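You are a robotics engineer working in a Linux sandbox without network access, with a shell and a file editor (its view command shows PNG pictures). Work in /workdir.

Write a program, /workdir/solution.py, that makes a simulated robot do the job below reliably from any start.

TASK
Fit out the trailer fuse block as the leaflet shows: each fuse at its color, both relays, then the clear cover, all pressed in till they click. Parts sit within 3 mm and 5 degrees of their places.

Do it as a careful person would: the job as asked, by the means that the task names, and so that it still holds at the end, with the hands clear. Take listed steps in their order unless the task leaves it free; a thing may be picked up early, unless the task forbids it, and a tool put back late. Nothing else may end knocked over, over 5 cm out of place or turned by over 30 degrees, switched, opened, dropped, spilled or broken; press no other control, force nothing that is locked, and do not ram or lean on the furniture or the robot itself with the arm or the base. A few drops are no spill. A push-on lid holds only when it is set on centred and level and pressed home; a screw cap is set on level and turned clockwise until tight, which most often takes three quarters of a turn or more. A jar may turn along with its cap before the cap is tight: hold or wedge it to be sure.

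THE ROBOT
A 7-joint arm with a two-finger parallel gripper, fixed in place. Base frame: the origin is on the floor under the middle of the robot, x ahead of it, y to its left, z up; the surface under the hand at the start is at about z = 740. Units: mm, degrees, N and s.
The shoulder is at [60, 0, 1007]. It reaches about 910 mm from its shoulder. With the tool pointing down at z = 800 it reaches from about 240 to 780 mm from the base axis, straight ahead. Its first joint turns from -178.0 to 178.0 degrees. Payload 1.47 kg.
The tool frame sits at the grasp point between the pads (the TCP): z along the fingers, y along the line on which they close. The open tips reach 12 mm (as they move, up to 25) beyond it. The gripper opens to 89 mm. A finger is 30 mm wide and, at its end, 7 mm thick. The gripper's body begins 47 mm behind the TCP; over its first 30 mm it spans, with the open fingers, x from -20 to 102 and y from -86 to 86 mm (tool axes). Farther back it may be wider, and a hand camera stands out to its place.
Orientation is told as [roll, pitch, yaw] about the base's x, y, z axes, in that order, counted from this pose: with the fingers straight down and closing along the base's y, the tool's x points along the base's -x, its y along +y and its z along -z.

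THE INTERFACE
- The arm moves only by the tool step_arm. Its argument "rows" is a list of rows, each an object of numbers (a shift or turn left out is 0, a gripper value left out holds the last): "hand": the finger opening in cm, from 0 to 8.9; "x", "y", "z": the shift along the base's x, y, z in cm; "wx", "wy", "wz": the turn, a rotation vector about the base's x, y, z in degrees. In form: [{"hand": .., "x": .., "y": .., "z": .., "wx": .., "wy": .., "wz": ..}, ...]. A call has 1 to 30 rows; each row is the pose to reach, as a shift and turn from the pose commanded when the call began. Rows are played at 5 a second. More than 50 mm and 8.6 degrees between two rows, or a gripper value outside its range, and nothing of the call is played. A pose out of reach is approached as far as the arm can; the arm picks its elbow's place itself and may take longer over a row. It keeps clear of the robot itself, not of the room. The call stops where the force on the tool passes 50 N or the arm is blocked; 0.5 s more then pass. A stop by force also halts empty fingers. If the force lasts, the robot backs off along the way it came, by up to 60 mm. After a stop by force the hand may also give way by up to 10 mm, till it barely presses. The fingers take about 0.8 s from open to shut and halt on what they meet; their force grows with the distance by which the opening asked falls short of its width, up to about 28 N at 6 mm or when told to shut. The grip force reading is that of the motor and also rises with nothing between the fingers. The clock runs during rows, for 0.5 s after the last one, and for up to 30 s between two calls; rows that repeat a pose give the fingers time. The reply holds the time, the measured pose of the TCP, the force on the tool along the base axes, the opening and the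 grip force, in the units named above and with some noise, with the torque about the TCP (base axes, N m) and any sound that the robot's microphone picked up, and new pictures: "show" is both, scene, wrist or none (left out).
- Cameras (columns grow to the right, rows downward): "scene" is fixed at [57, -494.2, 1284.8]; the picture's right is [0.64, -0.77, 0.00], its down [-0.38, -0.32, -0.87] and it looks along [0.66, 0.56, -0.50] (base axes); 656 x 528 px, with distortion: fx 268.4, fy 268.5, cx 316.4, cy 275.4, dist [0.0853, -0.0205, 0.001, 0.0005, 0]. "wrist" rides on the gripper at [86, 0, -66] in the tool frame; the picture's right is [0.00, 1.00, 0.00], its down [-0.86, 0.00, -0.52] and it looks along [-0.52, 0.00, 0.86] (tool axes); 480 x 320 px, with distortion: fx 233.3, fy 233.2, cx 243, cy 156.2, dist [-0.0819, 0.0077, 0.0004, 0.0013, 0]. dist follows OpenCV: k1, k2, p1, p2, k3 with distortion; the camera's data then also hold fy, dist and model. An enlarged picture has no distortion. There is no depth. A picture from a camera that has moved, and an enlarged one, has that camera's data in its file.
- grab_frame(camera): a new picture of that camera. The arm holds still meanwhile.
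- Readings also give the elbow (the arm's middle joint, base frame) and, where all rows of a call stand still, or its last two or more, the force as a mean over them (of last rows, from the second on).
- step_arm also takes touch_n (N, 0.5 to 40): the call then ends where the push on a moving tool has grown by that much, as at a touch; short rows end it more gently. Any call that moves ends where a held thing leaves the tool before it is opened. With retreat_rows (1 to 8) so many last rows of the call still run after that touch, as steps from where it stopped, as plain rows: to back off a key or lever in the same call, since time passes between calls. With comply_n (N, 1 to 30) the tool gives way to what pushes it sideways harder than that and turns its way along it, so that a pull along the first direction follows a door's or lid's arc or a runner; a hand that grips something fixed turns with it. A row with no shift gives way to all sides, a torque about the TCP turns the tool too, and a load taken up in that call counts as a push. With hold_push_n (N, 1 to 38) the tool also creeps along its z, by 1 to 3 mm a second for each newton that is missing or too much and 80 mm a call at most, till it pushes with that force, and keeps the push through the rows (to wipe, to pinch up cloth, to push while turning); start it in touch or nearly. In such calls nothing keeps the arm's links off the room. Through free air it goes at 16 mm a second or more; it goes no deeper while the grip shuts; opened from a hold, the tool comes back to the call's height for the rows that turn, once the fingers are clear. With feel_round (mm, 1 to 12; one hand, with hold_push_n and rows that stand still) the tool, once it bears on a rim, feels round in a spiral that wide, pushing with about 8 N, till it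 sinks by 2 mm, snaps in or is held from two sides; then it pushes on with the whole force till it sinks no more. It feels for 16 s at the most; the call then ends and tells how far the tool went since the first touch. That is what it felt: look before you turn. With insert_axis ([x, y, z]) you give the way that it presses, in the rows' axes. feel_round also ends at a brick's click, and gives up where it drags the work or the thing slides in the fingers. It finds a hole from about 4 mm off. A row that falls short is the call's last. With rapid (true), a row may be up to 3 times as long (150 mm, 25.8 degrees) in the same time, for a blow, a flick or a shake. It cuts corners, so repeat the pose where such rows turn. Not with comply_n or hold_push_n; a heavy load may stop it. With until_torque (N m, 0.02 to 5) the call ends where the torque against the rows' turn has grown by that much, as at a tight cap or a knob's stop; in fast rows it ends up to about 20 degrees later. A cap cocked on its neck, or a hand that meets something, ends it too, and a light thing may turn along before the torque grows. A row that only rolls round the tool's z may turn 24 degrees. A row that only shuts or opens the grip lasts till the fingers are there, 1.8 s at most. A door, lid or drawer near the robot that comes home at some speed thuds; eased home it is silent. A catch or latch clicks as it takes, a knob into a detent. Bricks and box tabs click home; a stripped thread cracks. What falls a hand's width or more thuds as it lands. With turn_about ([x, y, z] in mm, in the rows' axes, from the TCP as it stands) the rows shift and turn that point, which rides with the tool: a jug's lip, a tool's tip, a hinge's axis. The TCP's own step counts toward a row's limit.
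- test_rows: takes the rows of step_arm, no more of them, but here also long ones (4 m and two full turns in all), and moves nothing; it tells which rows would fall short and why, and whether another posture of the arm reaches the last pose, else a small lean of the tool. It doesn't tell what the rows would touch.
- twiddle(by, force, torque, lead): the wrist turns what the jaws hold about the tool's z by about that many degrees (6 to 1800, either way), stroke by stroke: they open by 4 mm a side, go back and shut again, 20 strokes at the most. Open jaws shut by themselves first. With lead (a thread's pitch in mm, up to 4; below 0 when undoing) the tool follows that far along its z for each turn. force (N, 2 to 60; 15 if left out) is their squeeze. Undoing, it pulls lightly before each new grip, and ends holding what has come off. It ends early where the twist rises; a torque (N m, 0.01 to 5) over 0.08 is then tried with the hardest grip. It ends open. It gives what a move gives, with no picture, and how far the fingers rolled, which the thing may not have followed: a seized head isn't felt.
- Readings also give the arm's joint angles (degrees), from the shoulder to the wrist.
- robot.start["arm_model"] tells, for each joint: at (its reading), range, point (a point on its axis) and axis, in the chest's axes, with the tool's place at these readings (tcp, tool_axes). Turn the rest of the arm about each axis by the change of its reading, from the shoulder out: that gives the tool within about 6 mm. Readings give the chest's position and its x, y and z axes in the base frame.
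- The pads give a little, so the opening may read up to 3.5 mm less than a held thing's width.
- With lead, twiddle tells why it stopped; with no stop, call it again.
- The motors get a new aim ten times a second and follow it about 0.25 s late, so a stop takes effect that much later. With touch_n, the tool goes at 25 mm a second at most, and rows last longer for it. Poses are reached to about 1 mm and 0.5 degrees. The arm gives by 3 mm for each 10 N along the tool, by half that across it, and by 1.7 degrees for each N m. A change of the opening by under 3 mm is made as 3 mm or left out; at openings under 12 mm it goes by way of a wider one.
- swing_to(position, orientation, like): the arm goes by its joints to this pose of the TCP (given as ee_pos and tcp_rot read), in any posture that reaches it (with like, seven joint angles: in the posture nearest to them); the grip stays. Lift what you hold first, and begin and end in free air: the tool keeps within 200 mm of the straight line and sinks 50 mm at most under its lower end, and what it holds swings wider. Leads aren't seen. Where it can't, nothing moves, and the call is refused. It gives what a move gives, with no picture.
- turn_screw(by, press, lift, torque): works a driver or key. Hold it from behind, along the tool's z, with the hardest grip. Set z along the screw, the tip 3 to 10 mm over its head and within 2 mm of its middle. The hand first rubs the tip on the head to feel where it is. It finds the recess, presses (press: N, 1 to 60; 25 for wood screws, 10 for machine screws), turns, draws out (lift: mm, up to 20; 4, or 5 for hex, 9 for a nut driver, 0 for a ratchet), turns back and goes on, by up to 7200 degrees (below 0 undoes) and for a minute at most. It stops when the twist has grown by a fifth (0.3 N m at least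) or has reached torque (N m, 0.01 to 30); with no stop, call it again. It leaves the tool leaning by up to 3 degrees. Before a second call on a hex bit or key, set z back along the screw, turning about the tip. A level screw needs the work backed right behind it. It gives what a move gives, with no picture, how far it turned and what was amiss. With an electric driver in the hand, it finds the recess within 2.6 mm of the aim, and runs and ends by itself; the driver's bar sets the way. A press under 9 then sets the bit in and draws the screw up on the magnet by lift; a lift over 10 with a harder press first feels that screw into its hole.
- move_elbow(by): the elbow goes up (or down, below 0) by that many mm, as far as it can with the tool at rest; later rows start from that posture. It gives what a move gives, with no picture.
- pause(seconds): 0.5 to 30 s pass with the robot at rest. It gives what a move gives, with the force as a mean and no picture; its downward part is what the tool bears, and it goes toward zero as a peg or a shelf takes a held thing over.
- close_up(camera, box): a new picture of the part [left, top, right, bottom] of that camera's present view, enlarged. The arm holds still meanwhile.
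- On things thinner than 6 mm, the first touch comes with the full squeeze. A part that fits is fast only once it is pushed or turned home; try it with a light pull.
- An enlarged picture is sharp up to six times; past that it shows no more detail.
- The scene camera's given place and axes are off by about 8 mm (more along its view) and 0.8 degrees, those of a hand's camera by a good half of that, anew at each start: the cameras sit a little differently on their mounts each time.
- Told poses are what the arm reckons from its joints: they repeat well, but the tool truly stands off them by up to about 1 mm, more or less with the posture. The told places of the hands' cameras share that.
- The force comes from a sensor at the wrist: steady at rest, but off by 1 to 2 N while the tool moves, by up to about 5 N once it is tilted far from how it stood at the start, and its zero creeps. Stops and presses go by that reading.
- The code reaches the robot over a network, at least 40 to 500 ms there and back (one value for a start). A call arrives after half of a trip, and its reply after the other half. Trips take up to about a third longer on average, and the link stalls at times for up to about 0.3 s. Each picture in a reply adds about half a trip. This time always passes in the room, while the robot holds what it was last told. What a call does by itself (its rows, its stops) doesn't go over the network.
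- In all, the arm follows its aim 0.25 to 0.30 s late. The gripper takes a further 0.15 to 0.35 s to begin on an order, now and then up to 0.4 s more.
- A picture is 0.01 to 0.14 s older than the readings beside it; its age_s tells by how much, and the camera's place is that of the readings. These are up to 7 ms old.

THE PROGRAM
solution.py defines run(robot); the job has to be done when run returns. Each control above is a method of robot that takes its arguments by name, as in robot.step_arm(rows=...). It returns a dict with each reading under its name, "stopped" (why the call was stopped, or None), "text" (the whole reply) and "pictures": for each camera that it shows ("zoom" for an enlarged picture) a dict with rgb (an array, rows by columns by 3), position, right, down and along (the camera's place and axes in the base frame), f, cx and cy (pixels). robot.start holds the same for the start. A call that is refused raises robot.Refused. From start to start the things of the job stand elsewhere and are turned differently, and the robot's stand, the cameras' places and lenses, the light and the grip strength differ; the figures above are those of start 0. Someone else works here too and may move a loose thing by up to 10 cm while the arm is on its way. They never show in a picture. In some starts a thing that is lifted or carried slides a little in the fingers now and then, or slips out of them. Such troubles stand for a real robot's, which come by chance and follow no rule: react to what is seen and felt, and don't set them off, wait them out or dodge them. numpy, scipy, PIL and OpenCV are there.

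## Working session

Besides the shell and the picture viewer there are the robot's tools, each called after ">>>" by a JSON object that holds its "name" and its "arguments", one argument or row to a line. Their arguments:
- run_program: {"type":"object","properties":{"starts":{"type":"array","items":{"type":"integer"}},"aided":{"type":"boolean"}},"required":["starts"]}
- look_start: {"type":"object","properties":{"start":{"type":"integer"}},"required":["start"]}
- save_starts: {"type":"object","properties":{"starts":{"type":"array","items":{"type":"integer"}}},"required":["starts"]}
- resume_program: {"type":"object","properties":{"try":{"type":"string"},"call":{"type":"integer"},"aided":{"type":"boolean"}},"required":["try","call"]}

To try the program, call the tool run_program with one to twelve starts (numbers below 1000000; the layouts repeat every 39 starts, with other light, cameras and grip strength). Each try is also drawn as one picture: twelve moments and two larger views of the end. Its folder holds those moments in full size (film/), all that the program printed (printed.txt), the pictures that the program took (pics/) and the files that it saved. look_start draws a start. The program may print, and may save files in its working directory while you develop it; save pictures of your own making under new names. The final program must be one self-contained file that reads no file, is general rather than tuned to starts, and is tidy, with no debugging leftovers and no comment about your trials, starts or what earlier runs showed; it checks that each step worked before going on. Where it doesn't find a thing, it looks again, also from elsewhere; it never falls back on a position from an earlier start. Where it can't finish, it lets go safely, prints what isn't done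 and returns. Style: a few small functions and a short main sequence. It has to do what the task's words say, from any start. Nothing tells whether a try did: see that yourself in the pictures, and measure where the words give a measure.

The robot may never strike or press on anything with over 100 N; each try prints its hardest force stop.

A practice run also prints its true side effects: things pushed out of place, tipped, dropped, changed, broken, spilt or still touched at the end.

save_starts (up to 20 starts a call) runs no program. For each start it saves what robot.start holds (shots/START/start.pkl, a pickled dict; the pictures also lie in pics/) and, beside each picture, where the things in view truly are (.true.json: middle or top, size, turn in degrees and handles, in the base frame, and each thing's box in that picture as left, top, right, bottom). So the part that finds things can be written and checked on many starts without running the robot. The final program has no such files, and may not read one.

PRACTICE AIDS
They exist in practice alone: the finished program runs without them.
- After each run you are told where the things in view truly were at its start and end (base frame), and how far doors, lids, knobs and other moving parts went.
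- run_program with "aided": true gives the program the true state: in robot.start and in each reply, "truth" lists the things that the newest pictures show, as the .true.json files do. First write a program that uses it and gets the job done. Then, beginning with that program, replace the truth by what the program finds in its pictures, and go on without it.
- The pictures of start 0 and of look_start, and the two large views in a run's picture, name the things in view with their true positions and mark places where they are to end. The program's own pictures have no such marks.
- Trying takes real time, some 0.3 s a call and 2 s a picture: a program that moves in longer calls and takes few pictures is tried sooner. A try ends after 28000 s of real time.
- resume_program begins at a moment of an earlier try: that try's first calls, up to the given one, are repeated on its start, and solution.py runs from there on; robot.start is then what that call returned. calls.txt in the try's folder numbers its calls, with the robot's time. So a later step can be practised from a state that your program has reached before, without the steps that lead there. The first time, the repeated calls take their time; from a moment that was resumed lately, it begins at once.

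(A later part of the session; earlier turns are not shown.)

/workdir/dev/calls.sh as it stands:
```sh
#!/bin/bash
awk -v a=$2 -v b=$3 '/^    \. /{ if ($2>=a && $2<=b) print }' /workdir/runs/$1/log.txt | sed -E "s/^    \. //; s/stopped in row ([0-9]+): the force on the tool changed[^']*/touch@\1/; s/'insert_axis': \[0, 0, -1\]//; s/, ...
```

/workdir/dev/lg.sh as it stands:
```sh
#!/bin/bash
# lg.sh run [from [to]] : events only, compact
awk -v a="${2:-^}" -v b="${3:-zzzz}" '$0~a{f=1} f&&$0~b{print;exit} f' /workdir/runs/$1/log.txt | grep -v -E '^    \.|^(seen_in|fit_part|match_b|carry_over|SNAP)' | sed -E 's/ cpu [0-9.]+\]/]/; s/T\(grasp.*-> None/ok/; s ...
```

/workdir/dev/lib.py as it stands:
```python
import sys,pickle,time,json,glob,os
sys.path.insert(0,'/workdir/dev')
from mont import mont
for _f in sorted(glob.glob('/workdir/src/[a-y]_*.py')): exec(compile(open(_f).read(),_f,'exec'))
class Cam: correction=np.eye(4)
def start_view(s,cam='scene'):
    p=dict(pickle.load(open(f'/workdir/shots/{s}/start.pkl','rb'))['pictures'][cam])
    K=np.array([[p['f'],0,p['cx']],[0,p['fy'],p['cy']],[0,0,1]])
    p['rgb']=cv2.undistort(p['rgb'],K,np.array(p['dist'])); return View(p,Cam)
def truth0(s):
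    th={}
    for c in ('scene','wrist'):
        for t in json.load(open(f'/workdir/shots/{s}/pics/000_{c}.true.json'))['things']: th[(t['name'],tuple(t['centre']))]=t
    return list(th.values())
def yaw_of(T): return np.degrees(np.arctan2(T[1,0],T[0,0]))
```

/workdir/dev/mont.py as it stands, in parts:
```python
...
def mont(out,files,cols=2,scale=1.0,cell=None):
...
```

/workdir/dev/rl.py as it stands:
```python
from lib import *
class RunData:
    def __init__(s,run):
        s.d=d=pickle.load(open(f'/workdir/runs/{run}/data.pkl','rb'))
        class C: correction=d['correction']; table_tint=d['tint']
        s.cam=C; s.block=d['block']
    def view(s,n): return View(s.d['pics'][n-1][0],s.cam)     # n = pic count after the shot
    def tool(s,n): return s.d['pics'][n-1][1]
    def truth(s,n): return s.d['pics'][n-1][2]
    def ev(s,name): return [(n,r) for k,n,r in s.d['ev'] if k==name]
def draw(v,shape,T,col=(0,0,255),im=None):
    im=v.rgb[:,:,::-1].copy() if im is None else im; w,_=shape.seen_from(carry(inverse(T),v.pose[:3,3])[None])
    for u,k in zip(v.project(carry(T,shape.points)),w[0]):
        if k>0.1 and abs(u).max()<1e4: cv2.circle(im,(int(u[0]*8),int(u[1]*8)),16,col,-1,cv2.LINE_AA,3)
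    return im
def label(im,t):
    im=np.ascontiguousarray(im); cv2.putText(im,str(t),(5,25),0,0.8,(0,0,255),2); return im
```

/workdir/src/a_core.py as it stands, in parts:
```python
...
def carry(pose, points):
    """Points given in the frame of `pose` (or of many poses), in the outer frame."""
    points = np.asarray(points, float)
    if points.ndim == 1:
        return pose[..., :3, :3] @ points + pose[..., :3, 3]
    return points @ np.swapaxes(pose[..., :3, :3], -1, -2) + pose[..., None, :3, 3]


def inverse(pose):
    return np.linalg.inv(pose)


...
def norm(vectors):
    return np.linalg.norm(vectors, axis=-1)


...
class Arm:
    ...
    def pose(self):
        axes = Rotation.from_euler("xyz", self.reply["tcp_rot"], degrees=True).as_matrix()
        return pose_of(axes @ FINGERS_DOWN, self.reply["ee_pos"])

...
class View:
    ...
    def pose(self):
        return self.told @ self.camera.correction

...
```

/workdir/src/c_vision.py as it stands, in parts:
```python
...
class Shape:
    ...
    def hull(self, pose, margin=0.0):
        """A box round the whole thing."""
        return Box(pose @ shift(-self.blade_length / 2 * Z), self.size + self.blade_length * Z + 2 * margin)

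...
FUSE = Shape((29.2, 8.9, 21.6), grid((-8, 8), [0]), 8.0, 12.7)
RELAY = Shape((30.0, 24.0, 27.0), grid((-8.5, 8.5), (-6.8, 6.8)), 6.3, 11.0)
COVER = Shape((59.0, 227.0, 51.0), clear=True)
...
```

>>> {"name": "run_program", "arguments": {
  "starts": [1,3,4,5,6,10],
  "aided": true
}}

```text
start 1: the program ran to its end; ended at 1080 s after 714 calls; force stops 3, the hardest at 50 N; side effects: none; picture: runs/016_start1/film.png
truly, at the start (base frame, mm): red fuse middle [602.0, 180.0, 744.0], turned 12.0 degrees; yellow fuse middle [703.0, 27.0, 744.0], turned -166.0 degrees; green fuse middle [705.0, -49.0, 744.0], turned 40.0 degrees; orange fuse middle [456.0, -117.0, 744.0], turned 122.0 degrees; blue fuse middle [591.0, -86.0, 749.0], turned 143.0 degrees; relay middle [371.0, -381.0, 752.0], turned -63.0 degrees; relay middle [433.0, -426.0, 752.0], turned -101.0 degrees; fuse block cover middle [664.0, -518.0, 765.0], turned -90.0 degrees; relay holder middle [555.0, -480.0, 750.0], turned -90.0 degrees
truly, at the end (base frame, mm): red fuse middle [580.0, -220.0, 786.0], turned -90.0 degrees; yellow fuse middle [580.0, -196.0, 785.0], turned -90.0 degrees; green fuse middle [580.0, -148.0, 786.0], turned 90.0 degrees; orange fuse middle [580.0, -244.0, 785.0], turned -90.0 degrees; blue fuse middle [580.0, -172.0, 786.0], turned -90.0 degrees; relay middle [580.0, -282.0, 789.0], turned -90.0 degrees; relay middle [581.0, -325.0, 789.0], turned -90.0 degrees; fuse block cover middle [580.0, -240.0, 790.0], turned -90.0 degrees; relay holder middle [555.0, -480.0, 750.0], turned -90.0 degrees; fuse holder middle [589.0, 52.0, 750.0], turned -91.0 degrees; purple fuse middle [590.0, 69.0, 765.0], turned -91.0 degrees; leaflet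 middle [891.0, -113.0, 873.0], turned -89.0 degrees
green fuse: lifting the green fuse was stopped: stopped in row 7: the held thing left the tool; the commanded pose is now the measured one
blue fuse: the held thing left the tool; the commanded pose is now the measured one
blue fuse: no free way found
blue fuse: no free way found
The fuse block is fitted out.

start 3: the program ran to its end; ended at 995 s after 715 calls; force stops 1, the hardest at 50 N; side effects: none; picture: runs/016_start3/film.png
truly, at the start (base frame, mm): red fuse middle [500.0, 321.0, 744.0], turned 176.0 degrees; yellow fuse middle [716.0, 263.0, 744.0], turned -79.0 degrees; green fuse middle [425.0, 64.0, 744.0], turned 134.0 degrees; orange fuse middle [514.0, 88.0, 744.0], turned 130.0 degrees; blue fuse middle [645.0, 114.0, 765.0], turned 85.0 degrees; relay middle [435.0, -220.0, 752.0], turned 130.0 degrees; relay middle [387.0, -365.0, 752.0], turned -26.0 degrees; fuse block cover middle [655.0, -448.0, 765.0], turned -83.0 degrees; purple fuse middle [608.0, 150.0, 765.0], turned -95.0 degrees; fuse holder middle [606.0, 133.0, 750.0], turned -95.0 degrees
truly, at the end (base frame, mm): red fuse middle [580.0, -120.0, 786.0], turned -90.0 degrees; yellow fuse middle [580.0, -96.0, 786.0], turned -90.0 degrees; green fuse middle [581.0, -48.0, 785.0], turned 90.0 degrees; orange fuse middle [580.0, -144.0, 785.0], turned -90.0 degrees; blue fuse middle [645.0, 114.0, 765.0], turned 85.0 degrees; relay middle [580.0, -182.0, 789.0], turned -90.0 degrees; relay middle [580.0, -225.0, 789.0], turned -90.0 degrees; fuse block cover middle [580.0, -140.0, 790.0], turned -90.0 degrees; relay holder middle [555.0, -380.0, 750.0], turned -90.0 degrees; leaflet middle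 [838.0, -23.0, 873.0], turned -108.0 degrees; fuse holder middle [606.0, 133.0, 750.0], turned -95.0 degrees; purple fuse middle [608.0, 150.0, 765.0], turned -95.0 degrees
blue fuse: no place to look from
yellow fuse: the held thing left the tool; the commanded pose is now the measured one
orange fuse: the orange fuse is no longer where it was
relay 1: the held thing left the tool; the commanded pose is now the measured one
relay 2: no place to look from
relay 2: the held thing left the tool; the commanded pose is now the measured one
Not done: blue fuse

start 4: the program ran to its end; ended at 1096 s after 615 calls; force stops 2, the hardest at 50 N; side effects: none; picture: runs/016_start4/film.png
truly, at the start (base frame, mm): red fuse middle [629.0, 199.0, 744.0], turned -3.0 degrees; yellow fuse middle [345.0, 61.0, 744.0], turned 91.0 degrees; green fuse middle [351.0, -85.0, 744.0], turned -11.0 degrees; orange fuse middle [379.0, -5.0, 744.0], turned -157.0 degrees; blue fuse middle [644.0, -80.0, 744.0], turned -155.0 degrees; relay middle [367.0, -344.0, 752.0], turned 96.0 degrees; relay middle [505.0, -506.0, 768.0], turned -90.0 degrees; fuse block cover middle [617.0, -580.0, 765.0], turned -102.0 degrees; purple fuse middle [540.0, 68.0, 765.0], turned -90.0 degrees; fuse holder middle [540.0, 50.0, 750.0], turned -90.0 degrees
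truly, at the end (base frame, mm): red fuse middle [530.0, -220.0, 786.0], turned -90.0 degrees; yellow fuse middle [530.0, -196.0, 785.0], turned -90.0 degrees; green fuse middle [530.0, -148.0, 786.0], turned 90.0 degrees; orange fuse middle [530.0, -244.0, 785.0], turned -90.0 degrees; blue fuse middle [530.0, -172.0, 785.0], turned -90.0 degrees; relay middle [531.0, -282.0, 789.0], turned -90.0 degrees; relay middle [530.0, -325.0, 789.0], turned -90.0 degrees; fuse block cover middle [530.0, -240.0, 790.0], turned -90.0 degrees; relay holder middle [505.0, -480.0, 750.0], turned -90.0 degrees; fuse holder middle [540.0, 50.0, 750.0], turned -90.0 degrees; leaflet middle [846.0, -297.0, 873.0], turned -109.0 degrees; purple fuse middle [540.0, 68.0, 765.0], turned -90.0 degrees
green fuse: the held thing left the tool; the commanded pose is now the measured one
The fuse block is fitted out.

start 5: the program ran to its end; ended at 1318 s after 859 calls; force stops 1, the hardest at 50 N; side effects: none; picture: runs/016_start5/film.png
truly, at the start (base frame, mm): red fuse middle [421.0, 288.0, 744.0], turned 155.0 degrees; yellow fuse middle [770.0, 306.0, 744.0], turned -97.0 degrees; green fuse middle [520.0, 197.0, 744.0], turned 77.0 degrees; orange fuse middle [537.0, 118.0, 744.0], turned -11.0 degrees; blue fuse middle [646.0, 152.0, 744.0], turned 180.0 degrees; relay middle [647.0, -221.0, 752.0], turned -176.0 degrees; relay middle [541.0, -375.0, 752.0], turned -10.0 degrees; fuse block cover middle [787.0, -348.0, 765.0], turned 67.0 degrees; purple fuse middle [590.0, 268.0, 765.0], turned -90.0 degrees; fuse holder middle [590.0, 250.0, 750.0], turned -90.0 degrees
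truly, at the end (base frame, mm): red fuse middle [580.0, -20.0, 785.0], turned -90.0 degrees; yellow fuse middle [580.0, 4.0, 785.0], turned -90.0 degrees; green fuse middle [580.0, 52.0, 786.0], turned -90.0 degrees; orange fuse middle [580.0, -44.0, 785.0], turned -90.0 degrees; blue fuse middle [580.0, 28.0, 785.0], turned 90.0 degrees; relay middle [580.0, -82.0, 789.0], turned -90.0 degrees; relay middle [580.0, -125.0, 789.0], turned -90.0 degrees; fuse block cover middle [580.0, -40.0, 790.0], turned 90.0 degrees; leaflet middle [786.0, 18.0, 873.0], turned -90.0 degrees; relay holder middle [555.0, -280.0, 750.0], turned -90.0 degrees; fuse holder middle [590.0, 250.0, 750.0], turned -90.0 degrees; purple fuse middle [590.0, 268.0, 765.0], turned -90.0 degrees
blue fuse: the fingers stand 0 mm apart instead of 29
blue fuse: the blue fuse did not click
blue fuse: the blue fuse does not go in
yellow fuse: the yellow fuse does not go in
The fuse block is fitted out.

start 6: the program ran to its end; ended at 879 s after 582 calls; force stops 1, the hardest at 58 N; side effects: fb relay holder was pushed out of place; picture: runs/016_start6/film.png
truly, at the start (base frame, mm): red fuse middle [270.0, 449.0, 744.0], turned 75.0 degrees; yellow fuse middle [184.0, 593.0, 744.0], turned -6.0 degrees; green fuse middle [301.0, 392.0, 744.0], turned -40.0 degrees; orange fuse middle [362.0, 330.0, 744.0], turned -115.0 degrees; blue fuse middle [372.0, 518.0, 744.0], turned -20.0 degrees; relay middle [568.0, 243.0, 752.0], turned -124.0 degrees; relay middle [533.0, 127.0, 752.0], turned 179.0 degrees; fuse block cover middle [865.0, 200.0, 765.0], turned -52.0 degrees
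truly, at the end (base frame, mm): red fuse middle [566.0, 396.0, 786.0], turned -45.0 degrees; yellow fuse middle [549.0, 413.0, 785.0], turned -45.0 degrees; green fuse middle [515.0, 447.0, 785.0], turned 135.0 degrees; orange fuse middle [583.0, 379.0, 785.0], turned -45.0 degrees; blue fuse middle [532.0, 430.0, 786.0], turned -45.0 degrees; relay middle [640.0, 322.0, 789.0], turned 135.0 degrees; relay middle [610.0, 352.0, 789.0], turned 135.0 degrees; fuse block cover middle [580.0, 382.0, 790.0], turned -45.0 degrees; relay holder middle [684.0, 170.0, 750.0], turned -57.0 degrees; leaflet middle [824.0, 576.0, 873.0], turned -59.0 degrees; fuse holder middle [382.0, 594.0, 750.0], turned -45.0 degrees; purple fuse middle [369.0, 606.0, 765.0], turned -45.0 degrees
The fuse block is fitted out.

start 10: the program ran to its end; ended at 1259 s after 795 calls; force stops 2, the hardest at 50 N; side effects: none; picture: runs/016_start10/film.png
truly, at the start (base frame, mm): red fuse middle [429.0, 317.0, 744.0], turned 29.0 degrees; yellow fuse middle [514.0, 426.0, 744.0], turned -2.0 degrees; green fuse middle [440.0, 164.0, 744.0], turned 68.0 degrees; orange fuse middle [499.0, 186.0, 744.0], turned 165.0 degrees; blue fuse middle [662.0, 152.0, 744.0], turned 143.0 degrees; relay middle [627.0, -189.0, 757.0], turned -95.0 degrees; relay middle [597.0, -399.0, 752.0], turned 37.0 degrees; fuse block cover middle [687.0, -344.0, 765.0], turned -89.0 degrees; relay holder middle [555.0, -280.0, 750.0], turned -90.0 degrees
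truly, at the end (base frame, mm): red fuse middle [580.0, -20.0, 785.0], turned -90.0 degrees; yellow fuse middle [580.0, 4.0, 785.0], turned -90.0 degrees; green fuse middle [580.0, 52.0, 786.0], turned 90.0 degrees; orange fuse middle [580.0, -44.0, 785.0], turned -90.0 degrees; blue fuse middle [580.0, 28.0, 786.0], turned -90.0 degrees; relay middle [580.0, -82.0, 789.0], turned -90.0 degrees; relay middle [580.0, -125.0, 789.0], turned -90.0 degrees; fuse block cover middle [580.0, -40.0, 790.0], turned -90.0 degrees; relay holder middle [555.0, -280.0, 750.0], turned -90.0 degrees; leaflet middle [882.0, 38.0, 873.0], turned -71.0 degrees; fuse holder middle [590.0, 250.0, 750.0], turned -90.0 degrees; purple fuse middle [590.0, 268.0, 765.0], turned -90.0 degrees
green fuse: swing refused: it found no way there; nothing moved
green fuse: the green fuse does not go in
yellow fuse: the yellow fuse did not click
yellow fuse: the yellow fuse did not click
orange fuse: the orange fuse does not go in
The fuse block is fitted out.
```

```bash
cd /workdir/dev; cat > held.py <<'E'
from rl import *
def things(R,n):
    th=R.truth(n); return th['things'] if isinstance(th,dict) else th
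def pairs(R):
    ev=[(k,n) for k,n,r in R.d['ev'] if k in('seen_in_hand','pick_up')]
    return [(ev[i+1][1],ev[i+2][1]) for i in range(len(ev)-2) if [e[0] for e in ev[i:i+3]]==['pick_up','seen_in_hand','seen_in_hand']]
if __name__=='__main__':
 for run in sys.argv[1:]:
  R=RunData(run); exp=dict(R.ev('seen_in_hand')); print(run,len(pairs(R)))
  for n,m in pairs(R):
    o=[]
    for k in (n,m):
        T=R.tool(k); t=min(things(R,k),key=lambda t:norm(np.array(t['centre'])-carry(T,25*Z)))
        o.append(carry(inverse(T),t['centre']))
    sh=COVER if 'cover' in t['name'] else RELAY if 'relay' in t['name'] else FUSE
    P=sh.hull(T@exp[m][0]).pose; tilt=np.degrees(np.arccos(P[2,2])); e=sh.hull(exp[m][0]).pose[:3,3]
    if norm(o[1]-e)>1.9 or abs(t['tilt']-tilt)>2.5: print('  ',n,m,t['name'],'first',(o[0]-e).round(1),'then',(o[1]-e).round(1),'world',(t['centre']-P[:3,3]).round(1),'tilt',t['tilt'],round(tilt),'yaw',t['yaw'])
E
python3 held.py 016_start{1,3,4,5,6,10}
```

```text
016_start1 12
   25 26 green fuse first [ 2.5 -0.3 -0.5] then [2.  0.7 0.6] world [ 0.7  2.1 -0.5] tilt 90 90 yaw 65.0
   69 70 yellow fuse first [ 0.6  0.1 -0.2] then [-1.3  0.2  1.4] world [-0.2  1.8 -0.7] tilt 3 0 yaw -90.0
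   76 77 red fuse first [ 2.2 -0.2 -0.5] then [ 2.1 -0.2 -0.3] world [ 0.2 -2.1  0.3] tilt 90 90 yaw -141.0
   83 84 red fuse first [ 1.3 -0.3  0.9] then [ 1.5 -0.6  1.7] world [ 0.6 -0.3 -2.2] tilt 0 0 yaw -90.0
   111 112 relay first [-0.  -0.  -0.5] then [-1.  -0.   2.7] world [ 0.   2.2 -1.9] tilt 1 0 yaw -90.0
016_start3 8Traceback (most recent call last):
  File "/workdir/dev/held.py", line 13, in <module>
    T=R.tool(k); t=min(things(R,k),key=lambda t:norm(np.array(t['centre'])-carry(T,25*Z)))
                   ~~~^^^^^^^^^^^^^^^^^^^^^^^^^^^^^^^^^^^^^^^^^^^^^^^^^^^^^^^^^^^^^^^^^^^^
ValueError: min() iterable argument is empty
```

```bash
cd /workdir/dev; sed -i 's/t=min(things(R,k),key=/t=min(things(R,k) or [dict(name="none",centre=np.zeros(3),tilt=0,yaw=0)],key=/' held.py; python3 held.py 016_start{3,4,5,6,10}; grep -h "left the tool" ../runs/016_start*/log.txt | grep '^    \.' | cut -c1-250
```

```text
016_start3 8
   101 102 none first [-131.9  188.1  864.7] then [-707.7 -580.7  483.6] world [-579.1  181.4 -838.9] tilt 0 0 yaw 0
016_start4 11
   47 48 yellow fuse first [ 1.3  0.4 -0.6] then [-0.4 -1.9  0.3] world [ 1.9  0.4 -0.3] tilt 90 90 yaw -100.0
   54 55 yellow fuse first [ 1.7 -1.3  1.4] then [ 1.  -0.4  2. ] world [ 0.4 -0.1 -2.2] tilt 0 0 yaw -90.0
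   61 62 red fuse first [ 1.1 -1.9  0.3] then [-1.8 -0.5  2. ] world [ 0.5  2.5 -0.9] tilt 2 0 yaw -90.0
   68 69 orange fuse first [ 1.5 -0.5 -0.6] then [ 1.6  1.  -0.6] world [1.  1.6 0.5] tilt 90 90 yaw 86.0
   75 76 orange fuse first [ 2.2 -1.3  1.6] then [-0.8 -1.   2.2] world [ 1.   1.6 -1.6] tilt 1 0 yaw -90.0
   82 83 relay first [ 0.1 -0.7 -1.5] then [ 2.8  0.9 -0.4] world [1.  1.2 2.6] tilt 0 0 yaw -90.0
   89 90 relay first [ 4.1 -0.8 -2.9] then [ 3.7 -0.  -2.5] world [3.6 0.  2.6] tilt 0 0 yaw -90.0
   96 97 fuse block cover first [-2.6  1.  -2.5] then [-1.5  0.7 -2.2] world [0.7 0.5 2.6] tilt 0 0 yaw -90.0
016_start5 15
   59 60 blue fuse first [ 2.3 -1.1  0.3] then [ 2.4  0.2 -0.4] world [-0.2 -2.4 -0.6] tilt 1 0 yaw 90.0
   77 78 yellow fuse first [ 0.3 -1.   1.6] then [-0.5  0.2  1.2] world [-0.2  0.9 -1. ] tilt 3 0 yaw -84.0
   84 85 yellow fuse first [ 1.7 -1.   0.4] then [ 1.5 -0.3  0.1] world [ 0.3 -1.2 -0.9] tilt 8 0 yaw -90.0
   116 117 relay first [-1.6 -0.6 -0.9] then [-2.2 -0.3 -0.9] world [-0.3 -1.7 -1.7] tilt 0 0 yaw -90.0
   134 135 fuse block cover first [-3.2  0.3 -0.4] then [-3.7  0.1  0.5] world [ 0.1 -3.7 -0.4] tilt 0 0 yaw 90.0
016_start6 10
   28 29 green fuse first [2.1 0.8 0.7] then [ 4.   0.3 -0.9] world [-2.5  2.9 -1.4] tilt 1 0 yaw 135.0
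   35 36 blue fuse first [0.8 0.  0.5] then [ 2.7 -0.2  3.3] world [ 0.5 -0.2 -4.2] tilt 3 0 yaw -45.0
   57 58 red fuse first [ 2.2 -0.2  1.5] then [ 0.7 -0.4  1.7] world [ 0.1  0.5 -1.8] tilt 1 0 yaw -45.0
   64 65 orange fuse first [ 0.5  0.7 -0.4] then [-1.3  0.   1.5] world [-1.4  1.3 -0.6] tilt 4 0 yaw -45.0
   71 72 relay first [ 1.6 -1.1 -2. ] then [-3.6 -0.9 -0. ] world [-1.   2.2 -2.8] tilt 2 0 yaw 135.0
016_start10 14
   24 25 green fuse first [0.9 0.1 0.7] then [ 2.6 -0.1  5.7] world [-0.2  0.  -6.2] tilt 2 0 yaw 90.0
   94 95 relay first [ 0.6 -0.2 -0.9] then [ 0.7  0.1 -0.6] world [-0.1 -0.9  0.3] tilt 87 90 yaw -104.0
   101 102 relay first [-0.2  0.8 -0.2] then [-1.5 -0.5  3.1] world [-0.5  2.3 -2.6] tilt 1 0 yaw -90.0
    . 73 step_ {'touch_n': 30} 97.6 [699.6, -55.1, 801.4] [0.1, 2.0, -139.7] F [-0.3, 0.1, 0.2] w 0.0 [-6, 43, 0, 83, 1, 52, -46] ['stopped in row 7: the held thing left the tool; the commanded pose is now the measured one']
    . 212 swing  303.3 [520.0, 23.2, 848.8] [-35.1, 52.8, 116.1] F [-3.9, -0.9, 1.5] w 0.0 [44, 27, -16, 154, 49, -55, 30] ['stopped: the held thing left the tool; the commanded pose is now the measured one']
    . 242 swing  303.3 [687.6, 195.9, 951.5] [7.7, 3.4, -78.4] F [0.0, -0.2, -0.2] w 0.0 [11, 32, 7, 78, -2, 62, -84] ['heard: thud', 'stopped: the held thing left the tool; the commanded pose is now the measured one']
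    . 481 swing  650.9 [321.4, -487.1, 901.5] [5.8, 11.9, 106.4] F [0.0, -0.2, -0.4] w 0.0 [-65, 13, 6, 115, -15, 43, 25] ['heard: thud', 'stopped: the held thing left the tool; the commanded pose is now the measured one']
    . 593 swing  809.5 [471.5, -168.0, 842.2] [17.9, -31.0, -119.2] F [0.1, -0.2, -0.9] w 0.0 [-17, 5, 7, 138, -56, 44, -31] ['stopped: the held thing left the tool; the commanded pose is now the measured one']
    . 594 step_  809.8 [471.5, -168.1, 842.2] [17.9, -31.0, -119.2] F [-0.1, -0.1, -1.0] w 0.0 [-17, 5, 7, 138, -56, 44, -31] ['stopped in row 1: the held thing left the tool; the commanded pose is now the measured one']
    . 85 swing  137.5 [368.8, -120.3, 840.4] [-3.3, -5.1, 139.1] F [0.0, -0.3, -0.2] w 0.0 [-22, -12, -2, 152, 6, 44, 13] ['stopped: the held thing left the tool; the commanded pose is now the measured one']
```

```bash
cd /workdir; dev/lg.sh 016_start3 'install green' 'install blue'; echo; dev/lg.sh 016_start3 'install orange' 'install relay 2' | grep -v 'None \[p'| head -40; echo; dev/lg.sh 016_start6 'install relay 2'
```

```text
install green fuse -> True [p20 c99]
inspect blue fuse [642.9,123,755] -> None [p21 c102]
inspect blue fuse [643,124.3,755] -> None [p28 c127]
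inspect blue fuse [643.4,124.1,755] -> None [p40 c181]
inspect blue fuse [642.1,110.7,755] -> None [p47 c217]
install blue fuse -> False [p47 c217]

install orange fuse -> True [p88 c452]
inspect relay 1 [381,-362.2,755] -> P([380.8,-362.6,752] r[55,-88,-88]) [p92 c466]
plan_transfer -> T(grasp [-0,-1.9,0.5] z[-0,-0.79,-0.62] w30 o42 q[-83,18,13,146,-64,-25,22] q[-39,49,2,71,38,96,44]) [p92 c466]
check_place relay 1 -> P([380.3,-362.6,752] r[55,-88,-88]) [p93 c471]
touch_down 4.53 3 -> -1.73 [p93 c474]
pick_up -> P([2,0,23.6] r[-96,-96,47]) [p93 c476]
inspect relay 1 [380.8,-362.6,752] -> P([437.8,-223.6,752] r[86,31,31]) [p99 c499]
plan_transfer -> T(grasp [0,-5.5,2.6] z[0,-0.93,-0.37] w30 o42 q[-36,24,2,110,6,67,13] q[-44,62,6,58,44,109,-134]) [p99 c499]
check_place relay 1 -> P([437.4,-223,752] r[86,32,32]) [p100 c503]
touch_down 4.66 3 -> -1.81 [p100 c506]
pick_up -> P([-4.6,0,20.6] r[-85,85,-57]) [p100 c508]
touch_down 0 4 -> 1.72 [p102 c519]
insert relay 1 ok [p102 c523]
touch_down 7 3 -> 3.80 [p102 c531]
install relay 1 -> True [p102 c536]
inspect !! no place to look from
inspect relay 2 [349.3,-535.2,755] -> P([353.8,-532.4,753.5] r[171,56,0]) [p113 c577]
plan_transfer -> T(grasp [-0,0.3,1.1] z[-0,0.77,0.64] w30 o42 q[-71,32,4,134,-16,-36,3] q[3,8,1,140,-56,51,-43]) [p113 c577]
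plan_transfer -> T(grasp [0,1.9,0.5] z[0,0.79,-0.62] w30 o42 q[-29,18,-4,123,35,67,34] q[-42,56,2,58,36,102,-135]) [p113 c577]
check_place relay 2 -> P([353.2,-532,753.5] r[171,57,0]) [p114 c581]
touch_down 4.39 3 -> -1.54 [p114 c584]
pick_up -> P([0.8,0,23.7] r[39,-39,-84]) [p114 c586]
lay_out !! the held thing left the tool; the commanded pose is now the measured one
inspect relay 2 [482.8,-181.3,755] -> P([483.9,-181.1,752] r[84,38,38]) [p126 c634]
plan_transfer -> T(grasp [-0,8.8,0.5] z[0,-0.79,-0.62] w30 o36 q[-52,47,34,82,-11,94,-155] q[-43,59,3,54,35,104,46]) [p126 c634]
check_place relay 2 -> P([485.1,-181.3,752] r[84,38,38]) [p127 c639]
touch_down 0 3 -> 0.01 [p127 c642]
pick_up -> P([-4.9,0,32.3] r[-96,-96,47]) [p127 c643]
touch_down 0 4 -> 3.53 [p129 c654]
insert relay 2 ok [p129 c658]
touch_down 7 3 -> 1.50 [p129 c663]
install relay 2 -> True [p129 c668]

install relay 2 -> True [p86 c517]
fit_cover -> (P([864.6,198.4,765.5] r[0,0,38]),0.58) [p90 c528]
inspect cover [864.9,198.2,765.5] -> P([864.6,198.4,765.5] r[0,0,38]) [p90 c528]
plan_transfer -> None [p90 c528]
plan_slide -> (P([864.7,195.8,820.3] r[165,44,54]),[15,61.2,-2.5,54.5,3.8,29.4,-18.2],[-108.3,-19.1,0]) [p90 c528]
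touch_down 6 3 -> -1.19 [p90 c532]
slide_out cover P([864.6,198.4,765.5] r[0,0,38]) -> None [p90 c534]
fit_cover -> (P([820.4,124.2,765.5] r[0,0,46]),0.55) [p95 c550]
inspect cover [756.2,179.3,765.5] -> P([820.4,124.2,765.5] r[0,0,46]) [p95 c550]
plan_transfer -> T(grasp [0,-5,-0.1] z[0,-0.44,-0.9] w59 o71 q[18,64,-6,47,-20,58,-111] q[50,40,-7,81,-25,61,-78]) [p95 c550]
check_place cover -> P([820.4,124.2,765.5] r[0,0,46]) [p96 c554]
touch_down 0 3 -> 0.00 [p96 c557]
pick_up -> P([4.6,0,23.3] r[-113,-113,26]) [p96 c558]
touch_down 0 4 -> -0.20 [p98 c569]
insert cover ok [p98 c572]
touch_down 7 3 -> -3.60 [p98 c579]
press_home cover -> None [p98 c582]
install cover -> True [p98 c582]
```

```bash
cd /workdir; dev/calls.sh 016_start6 529 535; cd dev; python3 -c "
from held import *
R=RunData('016_start3')
ims=[label(R.view(n).rgb[:,:,::-1],n) for n in (21,28,40)]
for n in (21,28): print(n,R.view(n).pose[:3,3].round(),[t for t in things(R,n) if t['name'] in('blue fuse','fuse holder')])
R=RunData('016_start6')
ims+=[label(R.view(n).rgb[:,:,::-1],n) for n in (87,91,92)]
for n in (87,92): print([(t['name'],t['centre'],t['yaw']) for t in things(R,n) if t['name'] in('fuse block cover','relay holder')])
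mont('/workdir/pics/m.png',ims,3,1)
"
```

```text
529  792.9 [790.0,89.5,975.6] [-25.1,23.2,-176.3] F [-0.1,0.0,0.2] w 0.0  
530 swing  794.3 [864.5,195.4,865.1] [10.7,33.3,-147.1] F [-0.1,0.6,-0.2] w 0.0  
531 {touch_n: 6} 796.5 [864.5,195.9,830.2] [10.7,33.4,-147.1] F [0.0,-0.1,-0.2] w 0.0  
532 {touch_n: 3} 799.4 [864.5,195.9,819.1] [10.7,33.4,-147.1] F [-1.0,-0.6,0.9] w 0.0  [touch@11]
533 {hold_push_n: 5,} 804.8 [757.4,175.9,818.8] [11.2,33.7,-146.4] F [1.1,0.1,3.7] w 0.0  
534  806.0 [756.2,176.9,860.5] [11.0,33.3,-146.4] F [-0.3,-0.1,-0.2] w 0.0  
535 swing  807.5 [741.8,177.9,950.0] [3.3,25.3,-156.4] F [0.0,-0.3,-0.1] w 0.0  
21 [ 640.  120. 1082.] [{'name': 'blue fuse', 'centre': [645.0, 114.0, 765.0], 'size': [9.0, 29.0, 34.0], 'yaw': 85.0, 'tilt': 0, 'foot_top_z': [748.0, 782.0]}, {'name': 'fuse holder', 'centre': [606.0, 133.0, 750.0], 'size': [220.0, 70.0, 20.0], 'yaw': -95.0, 'tilt': 0, 'foot_top_z': [740.0, 760.0]}]
28 [ 639.  120. 1081.] [{'name': 'blue fuse', 'centre': [645.0, 114.0, 765.0], 'size': [9.0, 29.0, 34.0], 'yaw': 85.0, 'tilt': 0, 'foot_top_z': [748.0, 782.0]}, {'name': 'fuse holder', 'centre': [606.0, 133.0, 750.0], 'size': [220.0, 70.0, 20.0], 'yaw': -95.0, 'tilt': 0, 'foot_top_z': [740.0, 760.0]}]
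[('fuse block cover', [865.0, 200.0, 765.0], -52.0), ('relay holder', [732.0, 194.0, 750.0], -45.0)]
[('fuse block cover', [821.0, 126.0, 765.0], -44.0), ('relay holder', [685.0, 171.0, 750.0], -57.0)]
```

View /workdir/pics/m.png

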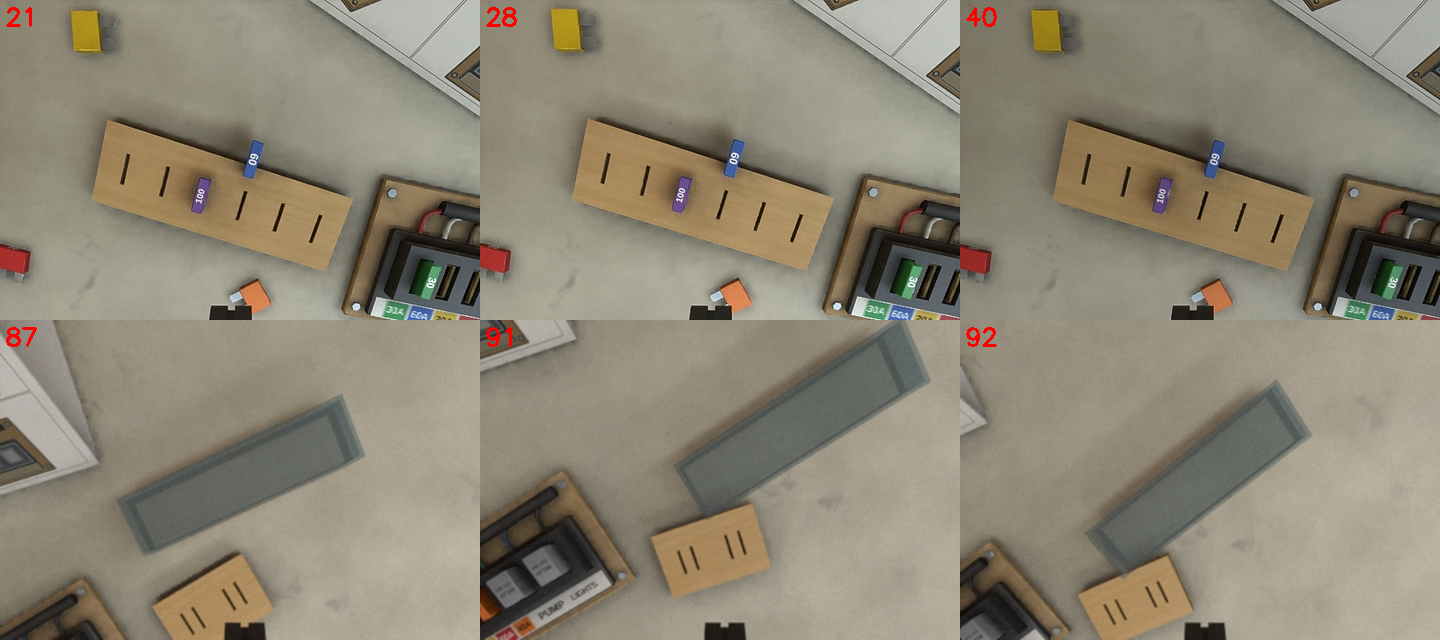

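```bash
cd /workdir; dev/lg.sh 016_start5 'install green' 'install yellow' | grep -v -E 'None \[p.*plan|plan_transfer -> None|^check_pl|^pick_up ->'; echo; dev/lg.sh 016_start10 'fit_leaflet' 'install orange' | grep -v -E 'plan_transfer -> None|^check_pl|^pick_up ->'
```

```text
install green fuse -> True [p26 c130]
inspect blue fuse [649.4,156,755] -> P([650.7,152.7,744.5] r[69,69,69]) [p30 c143]
plan_transfer -> T(grasp [-0,-1.7,0.3] z[-0,-1,0.03] w29 o41 q[-21,45,45,92,-38,56,-143] q[14,3,-1,143,-3,35,-75]) [p30 c143]
plan_transfer -> T(grasp [0,10.1,-2.2] z[0,-0.41,-0.91] w29 o41 q[-24,25,3,131,60,75,-156] q[0,19,-8,111,32,58,62]) [p30 c143]
touch_down 0 3 -> 0.41 [p31 c153]
touch_down 4 3 -> -1.00 [p33 c164]
lay_out blue fuse P([650.7,152.7,744.5] r[69,69,69]) -> True [p33 c166]
inspect blue fuse [450.2,80.9,744.4] -> P([449.9,80.3,744.5] r[90,0,0]) [p37 c179]
plan_transfer -> T(grasp [0,10.1,-2.2] z[0,-0.41,-0.91] w29 o41 q[-24,24,4,131,61,75,-156] q[0,19,-8,111,32,58,62]) [p37 c179]
touch_down 4.18 3 -> -0.45 [p38 c186]
pick_up !! the fingers stand 0 mm apart instead of 29
inspect blue fuse [449.9,80.3,744.5] -> P([445.3,-13.7,744.5] r[90,0,0]) [p43 c207]
plan_transfer -> T(grasp [0,10.1,-2.2] z[-0,-0.41,-0.91] w29 o41 q[-70,37,39,123,34,71,-144] q[0,19,-8,111,32,58,62]) [p43 c207]
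touch_down 4.18 3 -> 0.05 [p44 c214]
touch_down 0 4 -> 4.45 [p46 c228]
insert blue fuse ok [p46 c232]
touch_down 7 3 -> -6.80 [p46 c236]
press_home !! the blue fuse did not click
inspect blue fuse [580.2,28.8,792] -> P([582.3,6.3,791.6] r[90,2,2]) [p50 c252]
plan_transfer -> T(grasp [0,11.8,-2.2] z[0,-0.41,-0.91] w29 o41 q[-27,41,3,94,53,90,-139] q[0,19,-8,111,32,58,62]) [p50 c252]
touch_down 0 3 -> -0.23 [p51 c259]
touch_down 0 4 -> 5.56 [p53 c271]
touch_down 0 4 -> 8.86 [p53 c276]
touch_down 0 4 -> 8.66 [p53 c281]
touch_down 0 4 -> 13.56 [p53 c285]
touch_down 0 4 -> 8.66 [p53 c289]
insert !! the blue fuse does not go in
touch_down 8 3 -> -0.31 [p53 c299]
put_down blue fuse P([-11.7,0,27.3] r[-114,-114,24]) -> None [p53 c299]
inspect blue fuse [450.3,-99.1,744.5] -> P([451.3,-100.6,744.5] r[19,118,118]) [p57 c314]
plan_transfer -> T(grasp [-0,10.1,-2.2] z[-0,-0.41,-0.91] w29 o41 q[51,39,-39,119,-32,71,142] q[0,19,-8,111,32,58,62]) [p57 c314]
touch_down 4.18 3 -> -2.55 [p58 c326]
touch_down 0 4 -> 5.00 [p60 c339]
insert blue fuse ok [p60 c343]
touch_down 7 3 -> 0.90 [p60 c347]
press_home blue fuse -> None [p60 c352]
install blue fuse -> True [p60 c352]
inspect yellow fuse [764.3,313.8,755] -> P([768.4,312.8,745.4] r[15,125,128]) [p64 c365]
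lay_out yellow fuse P([768.4,312.8,745.4] r[15,125,128]) -> False [p64 c365]
plan_slide -> (P([769.2,325.1,776.6] r[123,123,21]),[25,69.1,-0.8,37.3,0.6,58.6,-65.5],[-110,0,0]) [p64 c365]
touch_down 6 3 -> -2.56 [p64 c374]
slide_out yellow fuse P([768.4,312.8,745.4] r[15,125,128]) -> None [p64 c376]
inspect yellow fuse [658.4,312.8,745.4] -> P([659.8,311.3,744.5] r[8,124,124]) [p68 c389]
plan_transfer -> T(grasp [-0,-0.7,-0.8] z[0,-0.99,-0.1] w29 o35 q[30,55,-2,58,-4,70,-53] q[13,2,-3,143,-10,36,-72]) [p68 c389]
plan_transfer -> T(grasp [0,10.1,-2.2] z[0,-0.41,-0.91] w29 o41 q[71,39,-37,118,-30,74,142] q[-3,20,-8,110,31,59,61]) [p68 c389]
touch_down 5.46 3 -> -3.11 [p69 c396]
touch_down 4 3 -> -0.66 [p71 c409]
lay_out yellow fuse P([659.8,311.3,744.5] r[8,124,124]) -> True [p71 c411]
inspect yellow fuse [450.2,50.9,744.4] -> P([449.6,47,747] r[-4,121,126]) [p75 c426]
plan_transfer -> T(grasp [0,10.5,-2.8] z[0,-0.37,-0.93] w29 o41 q[71,38,-38,119,-31,74,148] q[-16,19,7,111,23,55,67]) [p75 c426]
touch_down 4.35 3 -> -2.68 [p76 c438]
touch_down 0 4 -> 7.20 [p78 c452]
touch_down 0 4 -> 6.70 [p78 c457]
touch_down 0 4 -> 13.40 [p78 c461]
touch_down 0 4 -> 8.20 [p78 c465]
touch_down 0 4 -> 13.00 [p78 c469]
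insert !! the yellow fuse does not go in
touch_down 8 3 -> 0.92 [p78 c479]
put_down yellow fuse P([-10.8,0,25.8] r[-116,-116,22]) -> None [p78 c479]
inspect yellow fuse [450.2,110.9,746.3] -> P([449.9,109.9,743.9] r[22,124,109]) [p82 c496]
plan_transfer -> T(grasp [0,8.2,-0.5] z[0,-0.53,-0.85] w29 o35 q[65,55,-38,90,-10,96,140] q[-9,22,-6,108,37,64,55]) [p82 c496]
touch_down 1.29 3 -> 0.59 [p83 c508]
touch_down 0 4 -> 4.96 [p85 c522]
insert yellow fuse ok [p85 c526]
touch_down 7 3 -> 1.60 [p85 c530]
press_home yellow fuse -> None [p85 c534]
install yellow fuse -> True [p85 c534]

fit_leaflet -> (,0.89) [p12 c44]
inspect green fuse [440.4,160.6,755] -> P([438.8,157.8,744.5] r[89,-17,-17]) [p16 c57]
plan_transfer -> T(grasp [-0,9.7,-0.9] z[-0,-0.47,-0.88] w29 o41 q[-63,50,39,142,-104,-33,3] q[13,24,7,105,-32,65,-54]) [p16 c57]
touch_down 4.23 3 -> -1.47 [p17 c69]
touch_down 8 3 -> -0.13 [p18 c86]
put_down green fuse P([-8.8,0,28.7] r[-112,-112,28]) -> None [p18 c86]
inspect green fuse [450.4,-70.2,744.5] -> P([451.1,-69.8,744.5] r[89,14,14]) [p22 c104]
plan_transfer -> T(grasp [-0,10.1,-2.2] z[0,-0.41,-0.91] w29 o41 q[-67,52,40,99,13,89,-138] q[10,23,8,106,-30,62,-56]) [p22 c104]
touch_down 4.18 3 -> -1.15 [p23 c112]
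touch_down 0 4 -> 6.25 [p25 c126]
touch_down 0 4 -> 13.35 [p25 c131]
touch_down 0 4 -> 9.75 [p25 c135]
touch_down 0 4 -> 18.35 [p25 c139]
touch_down 0 4 -> 13.45 [p25 c143]
insert !! the green fuse does not go in
touch_down 8 3 -> -0.27 [p25 c154]
put_down green fuse P([-10,0,26.6] r[-114,-114,25]) -> None [p25 c154]
inspect green fuse [410.5,-190.2,744.5] -> P([411.4,-184.5,744.5] r[90,-1,-1]) [p29 c171]
plan_transfer -> T(grasp [0,10.1,-2.2] z[0,-0.41,-0.91] w29 o41 q[-86,51,41,102,14,86,-137] q[10,23,8,106,-30,62,-56]) [p29 c171]
touch_down 4.17 3 -> -1.35 [p30 c179]
touch_down 0 4 -> 3.96 [p32 c194]
insert green fuse ok [p32 c198]
touch_down 7 3 -> 1.10 [p32 c202]
press_home green fuse -> None [p32 c206]
install green fuse -> True [p32 c206]
inspect blue fuse [667.3,150.3,755] -> P([667.5,147.7,744.5] r[83,41,41]) [p36 c219]
plan_transfer -> T(grasp [0,-1.7,0.3] z[-0,-1,0.03] w29 o41 q[14,39,0,89,-2,52,-128] q[-40,3,1,142,3,36,48]) [p36 c219]
plan_transfer -> T(grasp [-0,9.7,-1.3] z[0,-0.47,-0.88] w29 o41 q[43,49,-37,136,116,-37,-14] q[-3,20,-7,110,35,60,59]) [p36 c219]
touch_down 0 3 -> -0.29 [p37 c226]
touch_down 4 3 -> 0.40 [p39 c237]
lay_out blue fuse P([667.5,147.7,744.5] r[83,41,41]) -> True [p39 c239]
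inspect blue fuse [370.6,-250.2,744.4] -> P([370.9,-251.6,744.5] r[0,127,127]) [p43 c253]
plan_transfer -> T(grasp [-0,9.7,-1.3] z[-0,-0.47,-0.88] w29 o41 q[42,49,-36,136,116,-38,-14] q[-3,20,-7,110,35,60,59]) [p43 c253]
touch_down 4.23 3 -> -1.37 [p44 c265]
touch_down 0 4 -> 3.79 [p46 c278]
insert blue fuse ok [p46 c282]
touch_down 7 3 -> 1.70 [p46 c286]
press_home blue fuse -> None [p46 c290]
install blue fuse -> True [p46 c290]
inspect yellow fuse [508.7,422.7,755] -> P([508.7,425.1,744.5] r[68,-71,-71]) [p50 c304]
plan_transfer -> T(grasp [-0,10.1,-2.2] z[-0,-0.41,-0.91] w29 o41 q[57,34,3,115,-102,56,146] q[-3,20,-8,110,31,59,60]) [p50 c304]
touch_down 4.18 3 -> -1.35 [p51 c316]
touch_down 0 4 -> 3.38 [p53 c330]
insert yellow fuse ok [p53 c334]
touch_down 7 3 -> -7.00 [p53 c338]
press_home !! the yellow fuse did not click
inspect yellow fuse [580.3,3.8,792] -> P([581.3,-21.2,790.5] r[-2,126,-126]) [p57 c354]
plan_transfer -> T(grasp [0,-11.8,-2.2] z[-0,0.41,-0.91] w29 o41 q[-30,42,3,91,52,91,-139] q[-3,20,-8,110,31,59,60]) [p57 c354]
touch_down 0 3 -> 0.20 [p58 c361]
touch_down 0 4 -> 5.69 [p60 c373]
insert yellow fuse ok [p60 c377]
touch_down 7 3 -> -7.10 [p60 c381]
press_home !! the yellow fuse did not click
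inspect yellow fuse [580.3,3.8,792] -> P([580.8,-26.1,790.8] r[81,0,0]) [p64 c397]
plan_transfer -> T(grasp [0,-0.4,5.4] z[-0,-0.92,-0.39] w29 o41 q[-14,19,5,112,16,53,71] q[-28,40,4,96,55,89,-140]) [p64 c397]
touch_down 0 3 -> -0.49 [p65 c404]
touch_down 0 4 -> 4.26 [p67 c416]
insert yellow fuse ok [p67 c420]
touch_down 7 3 -> 1.70 [p67 c428]
press_home yellow fuse -> None [p67 c433]
install yellow fuse -> True [p67 c433]
inspect red fuse [426.6,312.8,755] -> P([424.3,312.8,744.5] r[81,-48,-48]) [p71 c447]
plan_transfer -> T(grasp [0,10.1,-2.2] z[0,-0.41,-0.91] w29 o41 q[4,13,42,155,-157,55,165] q[-6,21,-8,109,30,60,59]) [p71 c447]
touch_down 4.17 3 -> -1.55 [p72 c460]
touch_down 0 4 -> 3.88 [p74 c475]
insert red fuse ok [p74 c479]
touch_down 7 3 -> 5.10 [p74 c483]
press_home red fuse -> None [p74 c488]
install red fuse -> True [p74 c488]
inspect orange fuse [506.6,186.5,755] -> P([506.1,183.6,744.5] r[76,58,58]) [p78 c502]
plan_transfer -> T(grasp [0,9.2,-0.4] z[0,-0.53,-0.85] w29 o41 q[-5,71,33,49,0,116,-143] q[-14,25,-5,104,35,68,52]) [p78 c502]
touch_down 4.29 3 -> -1.37 [p79 c511]
touch_down 0 4 -> 5.24 [p81 c524]
touch_down 0 4 -> 8.84 [p81 c529]
touch_down 0 4 -> 8.74 [p81 c534]
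touch_down 0 4 -> 13.34 [p81 c538]
touch_down 0 4 -> 8.44 [p81 c542]
insert !! the orange fuse does not go in
touch_down 8 3 -> -0.28 [p81 c554]
put_down orange fuse P([-8.1,0,29.1] r[-109,-109,31]) -> None [p81 c554]
inspect orange fuse [430.1,139.8,744.5] -> P([431,138.1,744.5] r[5,125,125]) [p85 c570]
plan_transfer -> T(grasp [0,10.1,-2.2] z[0,-0.41,-0.91] w29 o41 q[80,51,-42,102,-14,86,137] q[-9,22,-8,107,30,62,57]) [p85 c570]
touch_down 4.18 3 -> -1.15 [p86 c582]
touch_down 0 4 -> 4.87 [p88 c596]
insert orange fuse ok [p88 c600]
touch_down 7 3 -> 1.60 [p88 c604]
press_home orange fuse -> None [p88 c609]
install orange fuse -> True [p88 c609]
```

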